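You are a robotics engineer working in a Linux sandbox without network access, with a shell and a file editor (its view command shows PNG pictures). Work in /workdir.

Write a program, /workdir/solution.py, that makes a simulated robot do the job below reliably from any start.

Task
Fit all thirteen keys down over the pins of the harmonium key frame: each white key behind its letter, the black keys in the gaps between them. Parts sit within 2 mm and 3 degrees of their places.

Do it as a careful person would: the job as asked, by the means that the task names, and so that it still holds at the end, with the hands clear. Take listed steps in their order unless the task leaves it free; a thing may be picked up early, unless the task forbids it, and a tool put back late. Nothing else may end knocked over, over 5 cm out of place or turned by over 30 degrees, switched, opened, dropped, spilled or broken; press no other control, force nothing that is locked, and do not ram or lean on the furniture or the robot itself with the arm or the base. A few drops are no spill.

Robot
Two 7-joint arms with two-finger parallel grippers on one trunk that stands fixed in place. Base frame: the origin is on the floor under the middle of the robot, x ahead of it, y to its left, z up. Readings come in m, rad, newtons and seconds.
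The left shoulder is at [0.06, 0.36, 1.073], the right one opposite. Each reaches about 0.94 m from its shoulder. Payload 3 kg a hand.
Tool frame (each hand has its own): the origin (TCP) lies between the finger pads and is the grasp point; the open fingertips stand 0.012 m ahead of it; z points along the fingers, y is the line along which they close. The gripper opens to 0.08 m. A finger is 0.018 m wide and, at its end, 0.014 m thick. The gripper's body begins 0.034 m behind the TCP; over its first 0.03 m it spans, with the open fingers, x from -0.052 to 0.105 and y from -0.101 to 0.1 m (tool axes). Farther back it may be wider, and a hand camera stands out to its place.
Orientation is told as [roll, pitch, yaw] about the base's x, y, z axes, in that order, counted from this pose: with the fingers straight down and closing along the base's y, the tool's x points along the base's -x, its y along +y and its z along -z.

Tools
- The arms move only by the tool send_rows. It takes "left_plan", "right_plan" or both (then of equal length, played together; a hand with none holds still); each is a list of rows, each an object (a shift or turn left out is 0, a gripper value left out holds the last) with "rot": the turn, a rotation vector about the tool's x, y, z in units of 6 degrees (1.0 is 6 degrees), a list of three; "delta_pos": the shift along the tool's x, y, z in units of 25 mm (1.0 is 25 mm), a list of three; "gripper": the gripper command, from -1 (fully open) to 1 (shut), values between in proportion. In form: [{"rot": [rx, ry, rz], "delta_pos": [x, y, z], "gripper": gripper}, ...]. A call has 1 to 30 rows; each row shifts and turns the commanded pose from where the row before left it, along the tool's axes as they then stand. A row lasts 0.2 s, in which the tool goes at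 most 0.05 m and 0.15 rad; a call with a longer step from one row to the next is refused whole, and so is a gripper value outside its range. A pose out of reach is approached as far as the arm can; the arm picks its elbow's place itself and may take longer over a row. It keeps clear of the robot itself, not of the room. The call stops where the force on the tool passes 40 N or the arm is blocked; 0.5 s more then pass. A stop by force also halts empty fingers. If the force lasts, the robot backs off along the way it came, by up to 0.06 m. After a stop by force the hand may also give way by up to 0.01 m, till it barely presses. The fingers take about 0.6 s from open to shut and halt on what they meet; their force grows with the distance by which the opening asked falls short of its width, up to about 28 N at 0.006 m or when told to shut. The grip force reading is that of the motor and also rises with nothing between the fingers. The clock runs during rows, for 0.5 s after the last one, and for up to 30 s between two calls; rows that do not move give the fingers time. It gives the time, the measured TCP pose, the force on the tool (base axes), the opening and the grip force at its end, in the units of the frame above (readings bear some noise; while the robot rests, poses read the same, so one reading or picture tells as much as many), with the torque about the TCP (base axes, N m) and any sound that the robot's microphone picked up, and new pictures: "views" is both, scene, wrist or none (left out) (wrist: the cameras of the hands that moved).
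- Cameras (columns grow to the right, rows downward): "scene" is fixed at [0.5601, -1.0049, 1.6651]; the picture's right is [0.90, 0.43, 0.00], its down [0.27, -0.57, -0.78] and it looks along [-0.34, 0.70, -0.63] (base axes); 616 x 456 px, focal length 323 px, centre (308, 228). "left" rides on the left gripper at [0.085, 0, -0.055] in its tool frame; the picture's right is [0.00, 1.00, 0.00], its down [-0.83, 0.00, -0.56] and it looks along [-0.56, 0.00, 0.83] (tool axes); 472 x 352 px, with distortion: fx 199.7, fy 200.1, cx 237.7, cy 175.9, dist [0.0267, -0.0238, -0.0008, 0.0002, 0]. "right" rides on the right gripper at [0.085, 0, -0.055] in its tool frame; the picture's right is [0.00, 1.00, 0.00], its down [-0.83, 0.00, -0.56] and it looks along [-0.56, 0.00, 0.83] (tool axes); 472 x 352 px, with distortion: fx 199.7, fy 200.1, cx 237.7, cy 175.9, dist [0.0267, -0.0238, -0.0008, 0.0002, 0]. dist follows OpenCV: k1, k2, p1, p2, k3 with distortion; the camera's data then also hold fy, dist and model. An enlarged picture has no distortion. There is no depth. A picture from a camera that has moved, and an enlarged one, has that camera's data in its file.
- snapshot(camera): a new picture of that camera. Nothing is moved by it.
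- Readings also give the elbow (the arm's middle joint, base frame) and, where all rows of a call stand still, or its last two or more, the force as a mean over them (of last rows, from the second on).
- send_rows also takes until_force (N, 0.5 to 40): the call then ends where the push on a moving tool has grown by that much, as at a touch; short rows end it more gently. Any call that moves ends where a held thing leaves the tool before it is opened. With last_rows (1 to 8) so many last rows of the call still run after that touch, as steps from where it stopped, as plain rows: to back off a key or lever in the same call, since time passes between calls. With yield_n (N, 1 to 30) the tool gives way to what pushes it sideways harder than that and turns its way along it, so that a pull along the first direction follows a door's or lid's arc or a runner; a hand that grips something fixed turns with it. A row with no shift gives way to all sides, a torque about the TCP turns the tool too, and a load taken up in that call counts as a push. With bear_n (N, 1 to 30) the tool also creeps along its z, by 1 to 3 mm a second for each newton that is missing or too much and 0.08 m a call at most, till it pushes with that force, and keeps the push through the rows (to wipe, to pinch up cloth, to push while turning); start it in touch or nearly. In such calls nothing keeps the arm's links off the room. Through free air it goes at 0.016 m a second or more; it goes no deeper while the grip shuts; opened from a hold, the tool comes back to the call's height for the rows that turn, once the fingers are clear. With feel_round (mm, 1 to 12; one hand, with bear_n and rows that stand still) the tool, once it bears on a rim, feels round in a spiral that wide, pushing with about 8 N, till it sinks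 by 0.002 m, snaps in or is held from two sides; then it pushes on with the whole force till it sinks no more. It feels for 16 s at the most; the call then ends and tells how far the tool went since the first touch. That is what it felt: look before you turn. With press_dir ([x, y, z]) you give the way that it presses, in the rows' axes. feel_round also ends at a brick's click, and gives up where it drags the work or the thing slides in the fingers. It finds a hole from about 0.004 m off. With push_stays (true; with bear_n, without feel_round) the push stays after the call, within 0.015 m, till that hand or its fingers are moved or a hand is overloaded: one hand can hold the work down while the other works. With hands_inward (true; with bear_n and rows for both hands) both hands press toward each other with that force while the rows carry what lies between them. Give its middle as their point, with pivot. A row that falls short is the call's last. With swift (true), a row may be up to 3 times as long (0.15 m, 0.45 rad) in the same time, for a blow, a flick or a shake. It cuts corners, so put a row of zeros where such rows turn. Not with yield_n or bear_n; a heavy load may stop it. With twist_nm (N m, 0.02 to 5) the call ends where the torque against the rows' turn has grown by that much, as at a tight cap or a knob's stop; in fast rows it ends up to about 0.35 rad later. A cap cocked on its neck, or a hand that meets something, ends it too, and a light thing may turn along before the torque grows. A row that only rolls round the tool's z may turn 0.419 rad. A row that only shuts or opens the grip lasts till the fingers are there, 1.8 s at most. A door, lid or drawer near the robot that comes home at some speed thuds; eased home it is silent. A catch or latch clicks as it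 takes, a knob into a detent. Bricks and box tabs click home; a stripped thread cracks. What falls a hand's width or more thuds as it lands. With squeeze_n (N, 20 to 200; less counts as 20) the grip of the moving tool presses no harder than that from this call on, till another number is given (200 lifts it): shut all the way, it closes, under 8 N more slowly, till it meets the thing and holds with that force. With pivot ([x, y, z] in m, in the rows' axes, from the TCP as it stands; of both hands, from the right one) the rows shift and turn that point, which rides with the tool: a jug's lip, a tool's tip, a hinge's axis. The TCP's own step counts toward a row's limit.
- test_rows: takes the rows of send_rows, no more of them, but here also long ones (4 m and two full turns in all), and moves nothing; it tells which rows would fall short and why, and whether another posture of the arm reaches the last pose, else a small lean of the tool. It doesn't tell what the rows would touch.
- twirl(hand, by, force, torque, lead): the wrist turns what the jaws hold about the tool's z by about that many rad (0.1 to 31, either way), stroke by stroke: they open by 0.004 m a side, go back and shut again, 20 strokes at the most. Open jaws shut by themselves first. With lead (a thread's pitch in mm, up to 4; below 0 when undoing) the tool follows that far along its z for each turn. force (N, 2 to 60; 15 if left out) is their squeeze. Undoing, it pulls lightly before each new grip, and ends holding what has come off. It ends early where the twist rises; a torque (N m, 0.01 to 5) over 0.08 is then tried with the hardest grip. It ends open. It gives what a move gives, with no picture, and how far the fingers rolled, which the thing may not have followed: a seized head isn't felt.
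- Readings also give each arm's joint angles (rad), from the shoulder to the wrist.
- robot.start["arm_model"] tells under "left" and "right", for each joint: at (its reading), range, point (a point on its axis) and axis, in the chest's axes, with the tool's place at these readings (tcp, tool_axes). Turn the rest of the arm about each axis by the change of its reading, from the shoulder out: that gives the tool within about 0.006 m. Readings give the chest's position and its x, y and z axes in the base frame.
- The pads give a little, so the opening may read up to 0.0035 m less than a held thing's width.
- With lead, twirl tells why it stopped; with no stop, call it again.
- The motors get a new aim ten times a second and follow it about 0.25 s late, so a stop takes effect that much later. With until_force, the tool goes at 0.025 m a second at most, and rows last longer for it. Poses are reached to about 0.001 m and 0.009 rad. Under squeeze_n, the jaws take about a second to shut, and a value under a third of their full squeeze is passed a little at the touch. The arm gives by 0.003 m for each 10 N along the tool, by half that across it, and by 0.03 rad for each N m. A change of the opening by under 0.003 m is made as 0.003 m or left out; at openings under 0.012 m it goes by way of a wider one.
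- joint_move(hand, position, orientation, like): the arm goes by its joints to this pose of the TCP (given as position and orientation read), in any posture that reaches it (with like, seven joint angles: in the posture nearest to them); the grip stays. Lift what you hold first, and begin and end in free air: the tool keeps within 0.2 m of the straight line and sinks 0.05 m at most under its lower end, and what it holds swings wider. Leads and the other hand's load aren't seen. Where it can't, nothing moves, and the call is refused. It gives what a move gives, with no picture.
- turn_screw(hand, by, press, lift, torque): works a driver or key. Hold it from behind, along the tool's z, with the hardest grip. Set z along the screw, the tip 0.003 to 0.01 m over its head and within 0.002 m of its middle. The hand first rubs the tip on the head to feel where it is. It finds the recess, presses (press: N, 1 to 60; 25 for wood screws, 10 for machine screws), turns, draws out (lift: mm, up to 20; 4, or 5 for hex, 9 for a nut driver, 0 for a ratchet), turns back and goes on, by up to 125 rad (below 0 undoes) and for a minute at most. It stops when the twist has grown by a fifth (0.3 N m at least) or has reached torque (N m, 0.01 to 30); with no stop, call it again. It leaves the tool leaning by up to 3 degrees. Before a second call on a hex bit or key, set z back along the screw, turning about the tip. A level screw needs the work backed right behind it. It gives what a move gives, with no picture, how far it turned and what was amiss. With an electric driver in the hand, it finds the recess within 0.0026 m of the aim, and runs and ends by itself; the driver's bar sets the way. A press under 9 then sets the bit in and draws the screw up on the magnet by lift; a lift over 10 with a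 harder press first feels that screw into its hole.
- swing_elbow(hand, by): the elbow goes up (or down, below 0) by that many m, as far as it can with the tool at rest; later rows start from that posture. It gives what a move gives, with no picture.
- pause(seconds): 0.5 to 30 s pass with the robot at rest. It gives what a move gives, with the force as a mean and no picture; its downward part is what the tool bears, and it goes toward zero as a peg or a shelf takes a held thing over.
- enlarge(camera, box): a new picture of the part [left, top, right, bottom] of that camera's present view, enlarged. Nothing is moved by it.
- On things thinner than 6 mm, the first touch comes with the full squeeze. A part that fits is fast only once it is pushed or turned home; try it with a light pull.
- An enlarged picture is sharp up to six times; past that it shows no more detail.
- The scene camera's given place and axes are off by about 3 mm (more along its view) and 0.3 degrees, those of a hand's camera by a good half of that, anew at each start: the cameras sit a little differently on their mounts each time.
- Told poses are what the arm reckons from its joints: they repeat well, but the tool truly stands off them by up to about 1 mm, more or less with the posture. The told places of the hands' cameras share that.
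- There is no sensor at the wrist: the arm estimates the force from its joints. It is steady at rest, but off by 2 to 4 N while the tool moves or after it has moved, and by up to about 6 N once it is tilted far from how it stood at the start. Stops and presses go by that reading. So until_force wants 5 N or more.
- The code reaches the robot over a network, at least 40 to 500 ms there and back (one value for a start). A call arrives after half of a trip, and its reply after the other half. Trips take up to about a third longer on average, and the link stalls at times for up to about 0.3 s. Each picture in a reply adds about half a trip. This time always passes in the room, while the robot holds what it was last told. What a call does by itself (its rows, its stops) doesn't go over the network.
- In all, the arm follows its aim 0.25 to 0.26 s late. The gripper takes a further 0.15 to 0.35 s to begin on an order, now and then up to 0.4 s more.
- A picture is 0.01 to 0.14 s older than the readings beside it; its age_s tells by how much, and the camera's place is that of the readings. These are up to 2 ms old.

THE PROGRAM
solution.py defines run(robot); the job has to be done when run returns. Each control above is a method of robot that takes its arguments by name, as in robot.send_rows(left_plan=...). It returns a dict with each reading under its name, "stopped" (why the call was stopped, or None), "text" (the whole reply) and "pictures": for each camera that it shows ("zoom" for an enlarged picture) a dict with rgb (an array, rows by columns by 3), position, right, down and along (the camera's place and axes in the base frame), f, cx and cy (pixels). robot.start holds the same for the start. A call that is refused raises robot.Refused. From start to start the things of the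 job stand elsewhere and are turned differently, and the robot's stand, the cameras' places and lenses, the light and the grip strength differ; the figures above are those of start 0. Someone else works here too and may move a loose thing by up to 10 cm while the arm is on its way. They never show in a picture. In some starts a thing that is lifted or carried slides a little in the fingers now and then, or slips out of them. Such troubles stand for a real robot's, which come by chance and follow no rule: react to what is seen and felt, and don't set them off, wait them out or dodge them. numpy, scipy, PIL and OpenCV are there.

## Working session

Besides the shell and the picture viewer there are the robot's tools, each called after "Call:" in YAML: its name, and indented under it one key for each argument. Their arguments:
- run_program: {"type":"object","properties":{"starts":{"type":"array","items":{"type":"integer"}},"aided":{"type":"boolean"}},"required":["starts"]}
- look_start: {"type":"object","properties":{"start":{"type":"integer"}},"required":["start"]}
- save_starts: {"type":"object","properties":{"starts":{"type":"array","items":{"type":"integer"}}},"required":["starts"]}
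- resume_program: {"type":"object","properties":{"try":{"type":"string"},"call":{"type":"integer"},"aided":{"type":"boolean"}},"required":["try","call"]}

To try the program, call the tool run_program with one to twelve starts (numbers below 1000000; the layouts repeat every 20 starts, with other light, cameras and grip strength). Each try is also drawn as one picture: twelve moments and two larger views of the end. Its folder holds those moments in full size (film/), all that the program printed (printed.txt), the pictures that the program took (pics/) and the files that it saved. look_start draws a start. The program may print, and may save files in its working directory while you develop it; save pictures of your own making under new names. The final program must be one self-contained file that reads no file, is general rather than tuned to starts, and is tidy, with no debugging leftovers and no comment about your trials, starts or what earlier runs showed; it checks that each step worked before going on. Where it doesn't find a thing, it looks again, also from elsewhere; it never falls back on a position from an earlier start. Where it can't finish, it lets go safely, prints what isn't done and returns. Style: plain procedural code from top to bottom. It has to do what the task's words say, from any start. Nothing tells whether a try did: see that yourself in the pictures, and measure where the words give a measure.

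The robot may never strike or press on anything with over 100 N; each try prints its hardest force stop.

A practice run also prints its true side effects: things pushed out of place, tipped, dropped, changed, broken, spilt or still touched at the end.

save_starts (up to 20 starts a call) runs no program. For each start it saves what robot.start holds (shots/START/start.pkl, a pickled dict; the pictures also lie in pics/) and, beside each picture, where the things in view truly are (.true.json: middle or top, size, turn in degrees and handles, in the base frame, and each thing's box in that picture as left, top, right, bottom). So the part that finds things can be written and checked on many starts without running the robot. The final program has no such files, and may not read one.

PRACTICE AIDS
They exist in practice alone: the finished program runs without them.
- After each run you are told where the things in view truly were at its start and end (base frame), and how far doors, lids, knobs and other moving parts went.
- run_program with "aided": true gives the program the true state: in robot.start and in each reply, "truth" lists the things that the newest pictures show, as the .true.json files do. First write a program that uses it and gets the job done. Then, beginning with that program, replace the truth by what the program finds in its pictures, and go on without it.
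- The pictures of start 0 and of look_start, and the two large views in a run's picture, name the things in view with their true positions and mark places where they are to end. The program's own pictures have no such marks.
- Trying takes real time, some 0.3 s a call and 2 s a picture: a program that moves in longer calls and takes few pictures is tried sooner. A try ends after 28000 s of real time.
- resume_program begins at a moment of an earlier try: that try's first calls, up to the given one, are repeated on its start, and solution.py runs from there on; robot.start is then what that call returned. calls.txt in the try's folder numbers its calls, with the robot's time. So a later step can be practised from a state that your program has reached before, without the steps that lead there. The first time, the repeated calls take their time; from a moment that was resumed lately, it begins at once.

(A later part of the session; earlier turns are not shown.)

Call:
run_program:
  starts: [240,241,242,243,245,250,251,252,253,254,256,258]

```text
start 240: the program ran to its end; ended at 578 s after 278 calls; force stops 0; side effects: none; picture: runs/029_start240/film.png
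truly, at the start (base frame, m): harmonium key frame middle [0.598, -0.044, 0.826], turned -92.0 degrees; white low c key middle [0.626, -0.298, 0.81], turned -90.0 degrees; black key middle [0.713, 0.146, 0.816], turned -92.0 degrees; white d key middle [0.591, -0.456, 0.81], turned -90.0 degrees; black key middle [0.649, -0.251, 0.816], turned -91.0 degrees; white e key middle [0.637, 0.308, 0.81], turned -89.0 degrees; white f key middle [0.697, 0.408, 0.81], turned -77.0 degrees; black key middle [0.645, 0.343, 0.816], turned -90.0 degrees; white g key middle [0.612, 0.106, 0.81], turned -90.0 degrees; black key middle [0.587, -0.394, 0.816], turned -102.0 degrees; white a key middle [0.602, -0.204, 0.81], turned -94.0 degrees; black key middle [0.639, 0.245, 0.816], turned -75.0 degrees; white b key middle [0.627, -0.341, 0.81], turned -90.0 degrees; white high c key middle [0.666, 0.185, 0.81], turned -92.0 degrees; music box lid middle [0.867, -0.005, 0.882], turned to -0.0 degrees (shut 0.0, open 100.0); lighter trigger middle [0.775, -0.352, 0.83], slid to -0.0 (shut 0.0, open 0.003)
truly, at the end (base frame, m): harmonium key frame middle [0.598, -0.044, 0.826], turned -92.0 degrees; white low c key middle [0.609, 0.038, 0.837], turned -92.0 degrees; black key middle [0.632, -0.001, 0.843], turned -92.0 degrees; white d key middle [0.608, 0.015, 0.837], turned -92.0 degrees; black key middle [0.63, -0.096, 0.843], turned -92.0 degrees; white e key middle [0.607, -0.009, 0.837], turned -92.0 degrees; white f key middle [0.606, -0.033, 0.837], turned -92.0 degrees; black key middle [0.631, -0.041, 0.843], turned -92.0 degrees; white g key middle [0.606, -0.056, 0.837], turned -92.0 degrees; black key middle [0.631, -0.069, 0.843], turned -92.0 degrees; white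 a key middle [0.606, -0.08, 0.837], turned -92.0 degrees; black key middle [0.633, 0.029, 0.843], turned -92.0 degrees; white b key middle [0.604, -0.103, 0.837], turned -92.0 degrees; white high c key middle [0.604, -0.126, 0.837], turned -92.0 degrees; lighter trigger middle [0.775, -0.352, 0.83], slid to -0.0 (shut 0.0, open 0.003); long gas lighter middle [0.775, -0.384, 0.812], turned -90.0 degrees
truly, parts that move: music box lid turns from 0 (shut) to 100 (open) degrees: -0 at the start, -0 to -0 on the way, -0 at the end; lighter trigger slides from 0 (shut) to 3 (open) mm: -0 at the start, -0 to -0 on the way, -0 at the end; typewriter stop key slides from 0 (shut) to 12 (open) mm: -0 at the start, -0 to -0 on the way, -0 at the end; typewriter comma key slides from 0 (shut) to 12 (open) mm: -0 at the start, -0 to -0 on the way, -0 at the end; typewriter space bar slides from 0 (shut) to 10 (open) mm: -0 at the start, -0 to -0 on the way, -0 at the end; typewriter M key slides from 0 (shut) to 12 (open) mm: -0 at the start, -0 to -0 on the way, -0 at the end; music box crank turns from 0 (shut) to 360 (open) degrees: -0 at the start, -0 to -0 on the way, -0 at the end; typewriter C key slides from 0 (shut) to 12 (open) mm: -0 at the start, -0 to -0 on the way, -0 at the end
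All thirteen keys are fitted.

start 241: the program ran to its end; ended at 673 s after 276 calls; force stops 0; side effects: none; picture: runs/029_start241/film.png
truly, at the start (base frame, m): harmonium key frame middle [0.603, 0.006, 0.826], turned -86.0 degrees; white low c key middle [0.614, -0.243, 0.81], turned -94.0 degrees; black key middle [0.651, 0.199, 0.816], turned -90.0 degrees; white d key middle [0.597, -0.424, 0.81], turned -93.0 degrees; black key middle [0.649, -0.201, 0.816], turned -91.0 degrees; white e key middle [0.675, 0.352, 0.81], turned -94.0 degrees; white f key middle [0.703, 0.443, 0.81], turned -92.0 degrees; black key middle [0.62, 0.403, 0.816], turned -91.0 degrees; white g key middle [0.681, 0.153, 0.81], turned -92.0 degrees; black key middle [0.645, -0.37, 0.816], turned -89.0 degrees; white a key middle [0.628, -0.155, 0.81], turned -92.0 degrees; black key middle [0.644, 0.302, 0.816], turned -89.0 degrees; white b key middle [0.646, -0.301, 0.81], turned -95.0 degrees; white high c key middle [0.614, 0.243, 0.81], turned -91.0 degrees; lighter trigger middle [0.775, -0.302, 0.83], slid to -0.0 (shut 0.0, open 0.003); music box lid middle [0.867, 0.045, 0.882], turned to -0.0 degrees (shut 0.0, open 100.0)
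truly, at the end (base frame, m): harmonium key frame middle [0.603, 0.006, 0.826], turned -86.0 degrees; white low c key middle [0.605, 0.088, 0.837], turned -85.0 degrees; black key middle [0.631, 0.082, 0.843], turned -86.0 degrees; white d key middle [0.607, 0.065, 0.837], turned -86.0 degrees; black key middle [0.64, -0.042, 0.843], turned -85.0 degrees; white e key middle [0.608, 0.041, 0.837], turned -86.0 degrees; white f key middle [0.611, 0.018, 0.837], turned -86.0 degrees; black key middle [0.635, 0.012, 0.843], turned -86.0 degrees; white g key middle [0.611, -0.005, 0.837], turned -85.0 degrees; black key middle [0.638, -0.015, 0.843], turned -86.0 degrees; white a key middle [0.614, -0.029, 0.837], turned -86.0 degrees; black key middle [0.632, 0.052, 0.843], turned -85.0 degrees; white b key middle [0.616, -0.052, 0.837], turned -86.0 degrees; white high c key middle [0.618, -0.076, 0.837], turned -85.0 degrees; lighter trigger middle [0.775, -0.302, 0.83], slid to -0.0 (shut 0.0, open 0.003)
truly, parts that move: lighter trigger slides from 0 (shut) to 3 (open) mm: -0 at the start, -0 to -0 on the way, -0 at the end; music box lid turns from 0 (shut) to 100 (open) degrees: -0 at the start, -0 to -0 on the way, -0 at the end; typewriter stop key slides from 0 (shut) to 12 (open) mm: -0 at the start, -0 to -0 on the way, -0 at the end; typewriter comma key slides from 0 (shut) to 12 (open) mm: -0 at the start, -0 to -0 on the way, -0 at the end; typewriter space bar slides from 0 (shut) to 10 (open) mm: -0 at the start, -0 to -0 on the way, -0 at the end; typewriter M key slides from 0 (shut) to 12 (open) mm: -0 at the start, -0 to -0 on the way, -0 at the end; music box crank turns from 0 (shut) to 360 (open) degrees: -0 at the start, -0 to -0 on the way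, -0 at the end; typewriter V key slides from 0 (shut) to 12 (open) mm: -0 at the start, -0 to -0 on the way, -0 at the end
All thirteen keys are fitted.

start 242: the program ran to its end; ended at 714 s after 330 calls; force stops 0; side effects: none; picture: runs/029_start242/film.png
truly, at the start (base frame, m): harmonium key frame middle [0.721, -0.149, 0.826], turned -90.0 degrees; white low c key middle [0.693, -0.4, 0.81], turned -86.0 degrees; black key middle [0.75, 0.049, 0.816], turned -90.0 degrees; white d key middle [0.705, -0.554, 0.81], turned -87.0 degrees; black key middle [0.711, -0.343, 0.816], turned -87.0 degrees; white e key middle [0.736, 0.205, 0.81], turned -91.0 degrees; white f key middle [0.697, 0.309, 0.81], turned 84.0 degrees; black key middle [0.818, 0.245, 0.816], turned -88.0 degrees; white g key middle [0.775, 0.009, 0.81], turned -86.0 degrees; black key middle [0.759, -0.493, 0.816], turned -91.0 degrees; white a key middle [0.704, -0.293, 0.81], turned -90.0 degrees; black key middle [0.77, 0.145, 0.816], turned -70.0 degrees; white b key middle [0.73, -0.452, 0.81], turned -87.0 degrees; white high c key middle [0.719, 0.087, 0.81], turned -91.0 degrees; lighter trigger middle [0.875, -0.452, 0.83], slid to -0.0 (shut 0.0, open 0.003)
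truly, at the end (base frame, m): harmonium key frame middle [0.721, -0.149, 0.826], turned -90.0 degrees; white low c key middle [0.729, -0.066, 0.837], turned -90.0 degrees; black key middle [0.754, -0.075, 0.843], turned -90.0 degrees; white d key middle [0.729, -0.09, 0.837], turned -90.0 degrees; black key middle [0.754, -0.2, 0.843], turned -90.0 degrees; white e key middle [0.729, -0.114, 0.837], turned -90.0 degrees; white f key middle [0.729, -0.137, 0.837], turned -90.0 degrees; black key middle [0.754, -0.145, 0.843], turned -90.0 degrees; white g key middle [0.728, -0.16, 0.837], turned -90.0 degrees; black key middle [0.754, -0.172, 0.843], turned -90.0 degrees; white a key middle [0.729, -0.184, 0.837], turned -90.0 degrees; black key middle [0.754, -0.105, 0.843], turned -90.0 degrees; white b key middle [0.729, -0.208, 0.837], turned -90.0 degrees; white high c key middle [0.728, -0.231, 0.837], turned -90.0 degrees
truly, parts that move: lighter trigger slides from 0 (shut) to 3 (open) mm: -0 at the start, -0 to -0 on the way, -0 at the end; music box lid turns from 0 (shut) to 100 (open) degrees: -0 at the start, -0 to -0 on the way, -0 at the end; typewriter stop key slides from 0 (shut) to 12 (open) mm: -0 at the start, -0 to -0 on the way, -0 at the end; typewriter comma key slides from 0 (shut) to 12 (open) mm: -0 at the start, -0 to -0 on the way, -0 at the end; typewriter space bar slides from 0 (shut) to 10 (open) mm: -0 at the start, -0 to -0 on the way, -0 at the end; typewriter M key slides from 0 (shut) to 12 (open) mm: -0 at the start, -0 to -0 on the way, -0 at the end; music box crank turns from 0 (shut) to 360 (open) degrees: -0 at the start, -0 to -0 on the way, -0 at the end; typewriter V key slides from 0 (shut) to 12 (open) mm: -0 at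 the start, -0 to -0 on the way, -0 at the end
All thirteen keys are fitted.

start 243: the program ran to its end; ended at 575 s after 275 calls; force stops 0; side effects: none; picture: runs/029_start243/film.png
truly, at the start (base frame, m): harmonium key frame middle [0.686, 0.054, 0.826], turned -87.0 degrees; white low c key middle [0.663, -0.188, 0.81], turned -89.0 degrees; black key middle [0.701, 0.249, 0.816], turned -90.0 degrees; white d key middle [0.667, -0.345, 0.81], turned -95.0 degrees; black key middle [0.677, -0.138, 0.816], turned -90.0 degrees; white e key middle [0.757, 0.392, 0.81], turned -97.0 degrees; white f key middle [0.664, 0.499, 0.81], turned -99.0 degrees; black key middle [0.635, 0.448, 0.816], turned -93.0 degrees; white g key middle [0.643, 0.209, 0.81], turned -93.0 degrees; black key middle [0.698, -0.301, 0.816], turned -90.0 degrees; white a key middle [0.667, -0.104, 0.81], turned -90.0 degrees; black key middle [0.75, 0.337, 0.816], turned -89.0 degrees; white b key middle [0.656, -0.254, 0.81], turned -91.0 degrees; white high c key middle [0.719, 0.29, 0.81], turned -87.0 degrees; lighter trigger middle [0.825, -0.252, 0.83], slid to -0.0 (shut 0.0, open 0.003); long gas lighter middle [0.825, -0.284, 0.812], turned -90.0 degrees
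truly, at the end (base frame, m): harmonium key frame middle [0.686, 0.054, 0.826], turned -87.0 degrees; white low c key middle [0.689, 0.137, 0.837], turned -87.0 degrees; black key middle [0.715, 0.129, 0.843], turned -86.0 degrees; white d key middle [0.69, 0.113, 0.837], turned -87.0 degrees; black key middle [0.722, 0.005, 0.843], turned -87.0 degrees; white e key middle [0.692, 0.09, 0.837], turned -87.0 degrees; white f key middle [0.693, 0.066, 0.837], turned -87.0 degrees; black key middle [0.719, 0.06, 0.843], turned -87.0 degrees; white g key middle [0.695, 0.043, 0.837], turned -86.0 degrees; black key middle [0.721, 0.033, 0.843], turned -87.0 degrees; white a key middle [0.696, 0.02, 0.837], turned -87.0 degrees; black key middle [0.716, 0.1, 0.843], turned -87.0 degrees; white b key middle [0.698, -0.004, 0.837], turned -87.0 degrees; white high c key middle [0.699, -0.028, 0.837], turned -87.0 degrees
truly, parts that move: lighter trigger slides from 0 (shut) to 3 (open) mm: -0 at the start, -0 to -0 on the way, -0 at the end; music box lid turns from 0 (shut) to 100 (open) degrees: -0 at the start, -0 to -0 on the way, -0 at the end; typewriter stop key slides from 0 (shut) to 12 (open) mm: -0 at the start, -0 to -0 on the way, -0 at the end; typewriter comma key slides from 0 (shut) to 12 (open) mm: -0 at the start, -0 to -0 on the way, -0 at the end; typewriter space bar slides from 0 (shut) to 10 (open) mm: -0 at the start, -0 to -0 on the way, -0 at the end; typewriter M key slides from 0 (shut) to 12 (open) mm: -0 at the start, -0 to -0 on the way, -0 at the end; music box crank turns from 0 (shut) to 360 (open) degrees: -0 at the start, -0 to -0 on the way, -0 at the end; typewriter V key slides from 0 (shut) to 12 (open) mm: -0 at the start, -0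 to -0 on the way, -0 at the end
All thirteen keys are fitted.

start 245: the program ran to its end; ended at 737 s after 320 calls; force stops 0; side effects: none; picture: runs/029_start245/film.png
truly, at the start (base frame, m): harmonium key frame middle [0.708, -0.09, 0.826], turned -92.0 degrees; white low c key middle [0.735, -0.357, 0.81], turned -91.0 degrees; black key middle [0.803, 0.099, 0.816], turned -87.0 degrees; white d key middle [0.724, -0.513, 0.81], turned -88.0 degrees; black key middle [0.74, -0.294, 0.816], turned -91.0 degrees; white e key middle [0.688, 0.251, 0.81], turned -93.0 degrees; white f key middle [0.748, 0.367, 0.81], turned -107.0 degrees; black key middle [0.745, 0.294, 0.816], turned -90.0 degrees; white g key middle [0.726, 0.051, 0.81], turned -90.0 degrees; black key middle [0.756, -0.455, 0.816], turned -74.0 degrees; white a key middle [0.716, -0.252, 0.81], turned -93.0 degrees; black key middle [0.769, 0.192, 0.816], turned -91.0 degrees; white b key middle [0.719, -0.398, 0.81], turned -90.0 degrees; white high c key middle [0.704, 0.138, 0.81], turned -90.0 degrees; typewriter stop key middle [0.982, 0.208, 0.848], slid to -0.0 (shut 0.0, open 0.012); music box lid middle [0.967, -0.055, 0.882], turned to -0.0 degrees (shut 0.0, open 100.0)
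truly, at the end (base frame, m): harmonium key frame middle [0.708, -0.09, 0.826], turned -92.0 degrees; white low c key middle [0.719, -0.008, 0.837], turned -92.0 degrees; black key middle [0.744, -0.017, 0.843], turned -92.0 degrees; white d key middle [0.718, -0.031, 0.837], turned -92.0 degrees; black key middle [0.74, -0.142, 0.843], turned -92.0 degrees; white e key middle [0.717, -0.055, 0.837], turned -92.0 degrees; white f key middle [0.716, -0.078, 0.837], turned -91.0 degrees; black key middle [0.742, -0.087, 0.843], turned -92.0 degrees; white g key middle [0.716, -0.101, 0.837], turned -92.0 degrees; black key middle [0.741, -0.114, 0.843], turned -92.0 degrees; white a key middle [0.715, -0.125, 0.837], turned -92.0 degrees; black key middle [0.743, -0.047, 0.843], turned -92.0 degrees; white b key middle [0.715, -0.149, 0.837], turned -92.0 degrees; white high c key middle [0.714, -0.172, 0.837], turned -92.0 degrees
truly, parts that move: typewriter stop key slides from 0 (shut) to 12 (open) mm: -0 at the start, -0 to -0 on the way, -0 at the end; music box lid turns from 0 (shut) to 100 (open) degrees: -0 at the start, -0 to -0 on the way, -0 at the end; lighter trigger slides from 0 (shut) to 3 (open) mm: -0 at the start, -0 to -0 on the way, -0 at the end; typewriter comma key slides from 0 (shut) to 12 (open) mm: -0 at the start, -0 to -0 on the way, -0 at the end; typewriter space bar slides from 0 (shut) to 10 (open) mm: -0 at the start, -0 to -0 on the way, -0 at the end; typewriter M key slides from 0 (shut) to 12 (open) mm: -0 at the start, -0 to -0 on the way, -0 at the end; music box crank turns from 0 (shut) to 360 (open) degrees: -0 at the start, -0 to -0 on the way, -0 at the end; typewriter C key slides from 0 (shut) to 12 (open) mm: -0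 at the start, -0 to -0 on the way, -0 at the end
All thirteen keys are fitted.

start 250: the program ran to its end; ended at 597 s after 269 calls; force stops 0; side effects: none; picture: runs/029_start250/film.png
truly, at the start (base frame, m): harmonium key frame middle [0.683, 0.046, 0.826], turned -88.0 degrees; white low c key middle [0.66, -0.195, 0.81], turned -87.0 degrees; black key middle [0.732, 0.238, 0.816], turned -97.0 degrees; white d key middle [0.656, -0.347, 0.81], turned -84.0 degrees; black key middle [0.691, -0.157, 0.816], turned -90.0 degrees; white e key middle [0.775, 0.404, 0.81], turned -86.0 degrees; white f key middle [0.727, 0.53, 0.81], turned -108.0 degrees; black key middle [0.726, 0.462, 0.816], turned -93.0 degrees; white g key middle [0.654, 0.193, 0.81], turned -92.0 degrees; black key middle [0.716, -0.302, 0.816], turned -90.0 degrees; white a key middle [0.682, -0.107, 0.81], turned -89.0 degrees; black key middle [0.73, 0.338, 0.816], turned -81.0 degrees; white b key middle [0.643, -0.246, 0.81], turned -93.0 degrees; white high c key middle [0.683, 0.283, 0.81], turned -89.0 degrees; lighter trigger middle [0.825, -0.252, 0.83], slid to -0.0 (shut 0.0, open 0.003); music box lid middle [0.917, 0.095, 0.882], turned to -0.0 degrees (shut 0.0, open 100.0)
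truly, at the end (base frame, m): harmonium key frame middle [0.683, 0.046, 0.826], turned -88.0 degrees; white low c key middle [0.688, 0.128, 0.837], turned -88.0 degrees; black key middle [0.713, 0.12, 0.843], turned -88.0 degrees; white d key middle [0.689, 0.105, 0.837], turned -88.0 degrees; black key middle [0.719, -0.004, 0.843], turned -88.0 degrees; white e key middle [0.69, 0.081, 0.837], turned -88.0 degrees; white f key middle [0.691, 0.058, 0.837], turned -88.0 degrees; black key middle [0.717, 0.051, 0.843], turned -88.0 degrees; white g key middle [0.692, 0.034, 0.837], turned -88.0 degrees; black key middle [0.718, 0.023, 0.843], turned -88.0 degrees; white a key middle [0.693, 0.011, 0.837], turned -88.0 degrees; black key middle [0.715, 0.091, 0.843], turned -88.0 degrees; white b key middle [0.694, -0.013, 0.837], turned -88.0 degrees; white high c key middle [0.695, -0.036, 0.837], turned -88.0 degrees
truly, parts that move: lighter trigger slides from 0 (shut) to 3 (open) mm: -0 at the start, -0 to -0 on the way, -0 at the end; music box lid turns from 0 (shut) to 100 (open) degrees: -0 at the start, -0 to -0 on the way, -0 at the end; typewriter stop key slides from 0 (shut) to 12 (open) mm: -0 at the start, -0 to -0 on the way, -0 at the end; typewriter space bar slides from 0 (shut) to 10 (open) mm: -0 at the start, -0 to -0 on the way, -0 at the end; typewriter M key slides from 0 (shut) to 12 (open) mm: -0 at the start, -0 to -0 on the way, -0 at the end; music box crank turns from 0 (shut) to 360 (open) degrees: -0 at the start, -0 to -0 on the way, -0 at the end; typewriter C key slides from 0 (shut) to 12 (open) mm: -0 at the start, -0 to -0 on the way, -0 at the end; typewriter B key slides from 0 (shut) to 12 (open) mm: -0 at the start,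 -0 to -0 on the way, -0 at the end
All thirteen keys are fitted.

start 251: the program ran to its end; ended at 551 s after 253 calls; force stops 0; side effects: none; picture: runs/029_start251/film.png
truly, at the start (base frame, m): harmonium key frame middle [0.675, -0.103, 0.826], turned -88.0 degrees; white low c key middle [0.695, -0.348, 0.81], turned -89.0 degrees; black key middle [0.69, 0.105, 0.816], turned -93.0 degrees; white d key middle [0.643, -0.532, 0.81], turned -80.0 degrees; black key middle [0.693, -0.295, 0.816], turned -101.0 degrees; white e key middle [0.637, 0.235, 0.81], turned -92.0 degrees; white f key middle [0.74, 0.361, 0.81], turned -109.0 degrees; black key middle [0.654, 0.281, 0.816], turned -96.0 degrees; white g key middle [0.701, 0.058, 0.81], turned -87.0 degrees; black key middle [0.701, -0.456, 0.816], turned -93.0 degrees; white a key middle [0.702, -0.246, 0.81], turned -92.0 degrees; black key middle [0.696, 0.197, 0.816], turned -90.0 degrees; white b key middle [0.639, -0.402, 0.81], turned -93.0 degrees; white high c key middle [0.658, 0.154, 0.81], turned -84.0 degrees; lighter trigger middle [0.825, -0.402, 0.83], slid to -0.0 (shut 0.0, open 0.003); long gas lighter middle [0.825, -0.434, 0.812], turned -90.0 degrees
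truly, at the end (base frame, m): harmonium key frame middle [0.675, -0.103, 0.826], turned -88.0 degrees; white low c key middle [0.68, -0.02, 0.837], turned -88.0 degrees; black key middle [0.706, -0.028, 0.843], turned -88.0 degrees; white d key middle [0.68, -0.043, 0.837], turned -88.0 degrees; black key middle [0.709, -0.152, 0.843], turned -88.0 degrees; white e key middle [0.682, -0.067, 0.837], turned -88.0 degrees; white f key middle [0.682, -0.09, 0.837], turned -88.0 degrees; black key middle [0.708, -0.098, 0.843], turned -88.0 degrees; white g key middle [0.683, -0.114, 0.837], turned -88.0 degrees; black key middle [0.709, -0.125, 0.843], turned -88.0 degrees; white a key middle [0.684, -0.138, 0.837], turned -88.0 degrees; black key middle [0.706, -0.057, 0.843], turned -88.0 degrees; white b key middle [0.685, -0.161, 0.837], turned -88.0 degrees; white high c key middle [0.685, -0.185, 0.837], turned -88.0 degrees
truly, parts that move: lighter trigger slides from 0 (shut) to 3 (open) mm: -0 at the start, -0 to -0 on the way, -0 at the end; music box lid turns from 0 (shut) to 100 (open) degrees: -0 at the start, -0 to -0 on the way, -0 at the end; typewriter stop key slides from 0 (shut) to 12 (open) mm: -0 at the start, -0 to -0 on the way, -0 at the end; typewriter comma key slides from 0 (shut) to 12 (open) mm: -0 at the start, -0 to -0 on the way, -0 at the end; typewriter space bar slides from 0 (shut) to 10 (open) mm: -0 at the start, -0 to -0 on the way, -0 at the end; typewriter M key slides from 0 (shut) to 12 (open) mm: -0 at the start, -0 to -0 on the way, -0 at the end; music box crank turns from 0 (shut) to 360 (open) degrees: -0 at the start, -0 to -0 on the way, -0 at the end; typewriter C key slides from 0 (shut) to 12 (open) mm: -0 at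 the start, -0 to -0 on the way, -0 at the end
All thirteen keys are fitted.

start 252: the program ran to its end; ended at 547 s after 269 calls; force stops 0; side effects: none; picture: runs/029_start252/film.png
truly, at the start (base frame, m): harmonium key frame middle [0.719, -0.05, 0.826], turned -90.0 degrees; white low c key middle [0.726, -0.298, 0.81], turned -90.0 degrees; black key middle [0.743, 0.149, 0.816], turned -85.0 degrees; white d key middle [0.719, -0.454, 0.81], turned -95.0 degrees; black key middle [0.66, -0.25, 0.816], turned -78.0 degrees; white e key middle [0.714, 0.284, 0.81], turned -92.0 degrees; white f key middle [0.82, 0.395, 0.81], turned -86.0 degrees; black key middle [0.696, 0.339, 0.816], turned -85.0 degrees; white g key middle [0.784, 0.103, 0.81], turned -88.0 degrees; black key middle [0.735, -0.391, 0.816], turned -93.0 degrees; white a key middle [0.714, -0.2, 0.81], turned -90.0 degrees; black key middle [0.746, 0.247, 0.816], turned -90.0 degrees; white b key middle [0.728, -0.346, 0.81], turned -88.0 degrees; white high c key middle [0.753, 0.208, 0.81], turned -94.0 degrees
truly, at the end (base frame, m): harmonium key frame middle [0.719, -0.05, 0.826], turned -90.0 degrees; white low c key middle [0.727, 0.032, 0.837], turned -90.0 degrees; black key middle [0.753, 0.023, 0.843], turned -90.0 degrees; white d key middle [0.727, 0.008, 0.837], turned -90.0 degrees; black key middle [0.753, -0.101, 0.843], turned -90.0 degrees; white e key middle [0.727, -0.015, 0.837], turned -90.0 degrees; white f key middle [0.727, -0.039, 0.837], turned -90.0 degrees; black key middle [0.753, -0.046, 0.843], turned -90.0 degrees; white g key middle [0.727, -0.062, 0.837], turned -90.0 degrees; black key middle [0.752, -0.074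, 0.843], turned -90.0 degrees; white a key middle [0.726, -0.085, 0.837], turned -90.0 degrees; black key middle [0.752, -0.006, 0.843], turned -90.0 degrees; white b key middle [0.726, -0.109, 0.837], turned -90.0 degrees; white high c key middle [0.727, -0.133, 0.837], turned -90.0 degrees
truly, parts that move: music box lid turns from 0 (shut) to 100 (open) degrees: -0 at the start, -0 to -0 on the way, -0 at the end; lighter trigger slides from 0 (shut) to 3 (open) mm: -0 at the start, -0 to -0 on the way, -0 at the end; typewriter stop key slides from 0 (shut) to 12 (open) mm: -0 at the start, -0 to -0 on the way, -0 at the end; typewriter comma key slides from 0 (shut) to 12 (open) mm: -0 at the start, -0 to -0 on the way, -0 at the end; typewriter space bar slides from 0 (shut) to 10 (open) mm: -0 at the start, -0 to -0 on the way, -0 at the end; typewriter M key slides from 0 (shut) to 12 (open) mm: -0 at the start, -0 to -0 on the way, -0 at the end; music box crank turns from 0 (shut) to 360 (open) degrees: -0 at the start, -0 to -0 on the way, -0 at the end; typewriter V key slides from 0 (shut) to 12 (open) mm: -0 at the start, -0 to -0 on the way, -0 at the end
All thirteen keys are fitted.

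start 253: the program ran to its end; ended at 556 s after 268 calls; force stops 0; side effects: none; picture: runs/029_start253/film.png
truly, at the start (base frame, m): harmonium key frame middle [0.639, -0.049, 0.826], turned -85.0 degrees; white low c key middle [0.638, -0.305, 0.81], turned -89.0 degrees; black key middle [0.656, 0.155, 0.816], turned -92.0 degrees; white d key middle [0.602, -0.461, 0.81], turned -95.0 degrees; black key middle [0.637, -0.264, 0.816], turned -87.0 degrees; white e key middle [0.648, 0.294, 0.81], turned -89.0 degrees; white f key middle [0.604, 0.424, 0.81], turned -95.0 degrees; black key middle [0.742, 0.358, 0.816], turned -90.0 degrees; white g key middle [0.585, 0.105, 0.81], turned -88.0 degrees; black key middle [0.587, -0.406, 0.816], turned -89.0 degrees; white a key middle [0.622, -0.21, 0.81], turned -93.0 degrees; black key middle [0.632, 0.24, 0.816], turned -89.0 degrees; white b key middle [0.595, -0.347, 0.81], turned -90.0 degrees; white high c key middle [0.66, 0.202, 0.81], turned -88.0 degrees; music box lid middle [0.867, -0.005, 0.882], turned to -0.0 degrees (shut 0.0, open 100.0); walnut music box middle [0.87, -0.005, 0.837], turned -90.0 degrees
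truly, at the end (base frame, m): harmonium key frame middle [0.639, -0.049, 0.826], turned -85.0 degrees; white low c key middle [0.64, 0.034, 0.837], turned -85.0 degrees; black key middle [0.665, 0.028, 0.843], turned -85.0 degrees; white d key middle [0.641, 0.01, 0.837], turned -85.0 degrees; black key middle [0.676, -0.096, 0.843], turned -84.0 degrees; white e key middle [0.644, -0.013, 0.837], turned -85.0 degrees; white f key middle [0.646, -0.036, 0.837], turned -85.0 degrees; black key middle [0.671, -0.042, 0.843], turned -84.0 degrees; white g key middle [0.648, -0.059, 0.837], turned -85.0 degrees; black key middle [0.674, -0.069, 0.843], turned -85.0 degrees; white a key middle [0.65, -0.083, 0.837], turned -85.0 degrees; black key middle [0.668, -0.001, 0.843], turned -85.0 degrees; white b key middle [0.653, -0.107, 0.837], turned -85.0 degrees; white high c key middle [0.655, -0.13, 0.837], turned -85.0 degrees; lighter trigger middle [0.775, -0.352, 0.83], slid to -0.0 (shut 0.0, open 0.003); long gas lighter middle [0.775, -0.384, 0.812], turned -90.0 degrees
truly, parts that move: music box lid turns from 0 (shut) to 100 (open) degrees: -0 at the start, -0 to -0 on the way, -0 at the end; lighter trigger slides from 0 (shut) to 3 (open) mm: -0 at the start, -0 to -0 on the way, -0 at the end; typewriter stop key slides from 0 (shut) to 12 (open) mm: -0 at the start, -0 to -0 on the way, -0 at the end; typewriter comma key slides from 0 (shut) to 12 (open) mm: -0 at the start, -0 to -0 on the way, -0 at the end; typewriter space bar slides from 0 (shut) to 10 (open) mm: -0 at the start, -0 to -0 on the way, -0 at the end; typewriter M key slides from 0 (shut) to 12 (open) mm: -0 at the start, -0 to -0 on the way, -0 at the end; music box crank turns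 from 0 (shut) to 360 (open) degrees: -0 at the start, -0 to -0 on the way, -0 at the end; typewriter C key slides from 0 (shut) to 12 (open) mm: -0 at the start, -0 to -0 on the way, -0 at the end
All thirteen keys are fitted.

start 254: the program ran to its end; ended at 676 s after 321 calls; force stops 0; side effects: none; picture: runs/029_start254/film.png
truly, at the start (base frame, m): harmonium key frame middle [0.689, -0.006, 0.826], turned -90.0 degrees; white low c key middle [0.676, -0.248, 0.81], turned -90.0 degrees; black key middle [0.747, 0.212, 0.816], turned -96.0 degrees; white d key middle [0.669, -0.403, 0.81], turned -84.0 degrees; black key middle [0.713, -0.189, 0.816], turned -96.0 degrees; white e key middle [0.676, 0.346, 0.81], turned -89.0 degrees; white f key middle [0.684, 0.458, 0.81], turned -83.0 degrees; black key middle [0.683, 0.396, 0.816], turned -103.0 degrees; white g key middle [0.746, 0.152, 0.81], turned -91.0 degrees; black key middle [0.685, -0.352, 0.816], turned -89.0 degrees; white a key middle [0.666, -0.145, 0.81], turned -89.0 degrees; black key middle [0.682, 0.309, 0.816], turned 89.0 degrees; white b key middle [0.644, -0.304, 0.81], turned -97.0 degrees; white high c key middle [0.662, 0.265, 0.81], turned -93.0 degrees; lighter trigger middle [0.825, -0.302, 0.83], slid to -0.0 (shut 0.0, open 0.003); long gas lighter middle [0.825, -0.334, 0.812], turned -90.0 degrees
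truly, at the end (base frame, m): harmonium key frame middle [0.689, -0.006, 0.826], turned -90.0 degrees; white low c key middle [0.696, 0.076, 0.837], turned -90.0 degrees; black key middle [0.722, 0.068, 0.843], turned -90.0 degrees; white d key middle [0.696, 0.053, 0.837], turned -90.0 degrees; black key middle [0.722, -0.057, 0.843], turned -90.0 degrees; white e key middle [0.697, 0.03, 0.837], turned -90.0 degrees; white f key middle [0.697, 0.006, 0.837], turned -90.0 degrees; black key middle [0.722, 0.039, 0.843], turned -90.0 degrees; white g key middle [0.698, -0.017, 0.837], turned -90.0 degrees; black key middle [0.722, -0.029, 0.843], turned -90.0 degrees; white a key middle [0.698, -0.041, 0.837], turned -90.0 degrees; black key middle [0.723, -0.002, 0.843], turned -89.0 degrees; white b key middle [0.697, -0.065, 0.837], turned -90.0 degrees; white high c key middle [0.697, -0.088, 0.837], turned -90.0 degrees
truly, parts that move: lighter trigger slides from 0 (shut) to 3 (open) mm: -0 at the start, -0 to -0 on the way, -0 at the end; music box lid turns from 0 (shut) to 100 (open) degrees: -0 at the start, -0 to -0 on the way, -0 at the end; typewriter stop key slides from 0 (shut) to 12 (open) mm: -0 at the start, -0 to -0 on the way, -0 at the end; typewriter space bar slides from 0 (shut) to 10 (open) mm: -0 at the start, -0 to -0 on the way, -0 at the end; typewriter M key slides from 0 (shut) to 12 (open) mm: -0 at the start, -0 to -0 on the way, -0 at the end; music box crank turns from 0 (shut) to 360 (open) degrees: -0 at the start, -0 to -0 on the way, -0 at the end; typewriter comma key slides from 0 (shut) to 12 (open) mm: -0 at the start, -0 to -0 on the way, -0 at the end; typewriter C key slides from 0 (shut) to 12 (open) mm: -0 at the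 start, -0 to -0 on the way, -0 at the end
All thirteen keys are fitted.

start 256: the program ran to its end; ended at 737 s after 316 calls; force stops 0; side effects: none; picture: runs/029_start256/film.png
truly, at the start (base frame, m): harmonium key frame middle [0.616, -0.007, 0.826], turned -88.0 degrees; white low c key middle [0.601, -0.243, 0.81], turned -94.0 degrees; black key middle [0.69, 0.193, 0.816], turned -90.0 degrees; white d key middle [0.621, -0.4, 0.81], turned -87.0 degrees; black key middle [0.617, -0.198, 0.816], turned -93.0 degrees; white e key middle [0.63, 0.339, 0.81], turned -87.0 degrees; white f key middle [0.706, 0.459, 0.81], turned -90.0 degrees; black key middle [0.581, 0.424, 0.816], turned -92.0 degrees; white g key middle [0.61, 0.147, 0.81], turned -97.0 degrees; black key middle [0.661, -0.349, 0.816], turned -90.0 degrees; white a key middle [0.646, -0.15, 0.81], turned 92.0 degrees; black key middle [0.69, 0.293, 0.816], turned -85.0 degrees; white b key middle [0.61, -0.307, 0.81], turned -87.0 degrees; white high c key middle [0.587, 0.246, 0.81], turned -94.0 degrees; music box lid middle [0.867, 0.045, 0.882], turned to -0.0 degrees (shut 0.0, open 100.0); walnut music box middle [0.87, 0.045, 0.837], turned -90.0 degrees
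truly, at the end (base frame, m): harmonium key frame middle [0.616, -0.007, 0.826], turned -88.0 degrees; white low c key middle [0.623, 0.075, 0.837], turned -88.0 degrees; black key middle [0.647, 0.067, 0.843], turned -89.0 degrees; white d key middle [0.623, 0.052, 0.837], turned -88.0 degrees; black key middle [0.652, -0.057, 0.843], turned -88.0 degrees; white e key middle [0.623, 0.028, 0.837], turned -89.0 degrees; white f key middle [0.624, 0.005, 0.837], turned -88.0 degrees; black key middle [0.649, -0.003, 0.843], turned -88.0 degrees; white g key middle [0.625, -0.019, 0.837], turned -88.0 degrees; black key middle [0.651, -0.03, 0.843], turned -88.0 degrees; white a key middle [0.625, -0.042, 0.837], turned -89.0 degrees; black key middle [0.649, 0.038, 0.843], turned -88.0 degrees; white b key middle [0.626, -0.066, 0.837], turned -88.0 degrees; white high c key middle [0.626, -0.089, 0.837], turned -88.0 degrees; lighter trigger middle [0.775, -0.302, 0.83], slid to -0.0 (shut 0.0, open 0.003)
truly, parts that move: music box lid turns from 0 (shut) to 100 (open) degrees: -0 at the start, -0 to -0 on the way, -0 at the end; lighter trigger slides from 0 (shut) to 3 (open) mm: -0 at the start, -0 to -0 on the way, -0 at the end; typewriter stop key slides from 0 (shut) to 12 (open) mm: -0 at the start, -0 to -0 on the way, -0 at the end; typewriter space bar slides from 0 (shut) to 10 (open) mm: -0 at the start, -0 to -0 on the way, -0 at the end; typewriter M key slides from 0 (shut) to 12 (open) mm: -0 at the start, -0 to -0 on the way, -0 at the end; music box crank turns from 0 (shut) to 360 (open) degrees: -0 at the start, -0 to -0 on the way, -0 at the end; typewriter comma key slides from 0 (shut) to 12 (open) mm: -0 at the start, -0 to -0 on the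 way, -0 at the end; typewriter C key slides from 0 (shut) to 12 (open) mm: -0 at the start, -0 to -0 on the way, -0 at the end
All thirteen keys are fitted.

start 258: the program ran to its end; ended at 553 s after 273 calls; force stops 0; side effects: none; picture: runs/029_start258/film.png
truly, at the start (base frame, m): harmonium key frame middle [0.634, -0.101, 0.826], turned -91.0 degrees; white low c key middle [0.632, -0.342, 0.81], turned -88.0 degrees; black key middle [0.628, 0.091, 0.816], turned -86.0 degrees; white d key middle [0.591, -0.503, 0.81], turned -83.0 degrees; black key middle [0.649, -0.301, 0.816], turned -91.0 degrees; white e key middle [0.633, 0.24, 0.81], turned -89.0 degrees; white f key middle [0.693, 0.374, 0.81], turned -112.0 degrees; black key middle [0.597, 0.291, 0.816], turned -94.0 degrees; white g key middle [0.588, 0.038, 0.81], turned -90.0 degrees; black key middle [0.662, -0.445, 0.816], turned -91.0 degrees; white a key middle [0.649, -0.26, 0.81], turned -86.0 degrees; black key middle [0.663, 0.195, 0.816], turned -89.0 degrees; white b key middle [0.599, -0.395, 0.81], turned -94.0 degrees; white high c key middle [0.617, 0.151, 0.81], turned -94.0 degrees; lighter trigger middle [0.775, -0.402, 0.83], slid to -0.0 (shut 0.0, open 0.003); long gas lighter middle [0.775, -0.434, 0.812], turned -90.0 degrees
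truly, at the end (base frame, m): harmonium key frame middle [0.634, -0.101, 0.826], turned -91.0 degrees; white low c key middle [0.644, -0.019, 0.837], turned -91.0 degrees; black key middle [0.669, -0.029, 0.843], turned -91.0 degrees; white d key middle [0.643, -0.042, 0.837], turned -91.0 degrees; black key middle [0.666, -0.153, 0.843], turned -91.0 degrees; white e key middle [0.643, -0.066, 0.837], turned -91.0 degrees; white f key middle [0.642, -0.09, 0.837], turned -91.0 degrees; black key middle [0.667, -0.098, 0.843], turned -91.0 degrees; white g key middle [0.641, -0.113, 0.837], turned -91.0 degrees; black key middle [0.667, -0.126, 0.843], turned -91.0 degrees; white a key middle [0.641, -0.137, 0.837], turned -91.0 degrees; black key middle [0.668, -0.058, 0.843], turned -91.0 degrees; white b key middle [0.642, -0.16, 0.837], turned -91.0 degrees; white high c key middle [0.64, -0.184, 0.837], turned -91.0 degrees; lighter trigger middle [0.775, -0.402, 0.83], slid to -0.0 (shut 0.0, open 0.003); long gas lighter middle [0.775, -0.434, 0.812], turned -90.0 degrees
truly, parts that move: lighter trigger slides from 0 (shut) to 3 (open) mm: -0 at the start, -0 to -0 on the way, -0 at the end; music box lid turns from 0 (shut) to 100 (open) degrees: -0 at the start, -0 to -0 on the way, -0 at the end; typewriter stop key slides from 0 (shut) to 12 (open) mm: -0 at the start, -0 to -0 on the way, -0 at the end; typewriter comma key slides from 0 (shut) to 12 (open) mm: -0 at the start, -0 to -0 on the way, -0 at the end; typewriter space bar slides from 0 (shut) to 10 (open) mm: -0 at the start, -0 to -0 on the way, -0 at the end; typewriter M key slides from 0 (shut) to 12 (open) mm: -0 at the start, -0 to -0 on the way, -0 at the end; music box crank turns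 from 0 (shut) to 360 (open) degrees: -0 at the start, -0 to -0 on the way, -0 at the end; typewriter C key slides from 0 (shut) to 12 (open) mm: -0 at the start, -0 to -0 on the way, -0 at the end
All thirteen keys are fitted.
```

```bash
cd /workdir && head -5 runs/029_start245/calls.txt | cut -c1-200; grep -c -i "left the tool" runs/029_start*/calls.txt runs/029_start*/printed.txt | grep -v ':0'; ls runs/029_start245 runs/029_start245/pics | head -20
```

```text
1 2.8 s send_rows
2 3.2 s enlarge
3 3.5 s enlarge
4 8.2 s send_rows
5 8.6 s enlarge
runs/029_start245:
calls.txt
film
film.png
pics
printed.txt
solution.py

runs/029_start245/pics:
000_left.json
000_left.png
000_right.json
000_right.png
000_scene.json
000_scene.png
001_right.json
001_right.png
002_zoom.json
002_zoom.png
003_zoom.json
```

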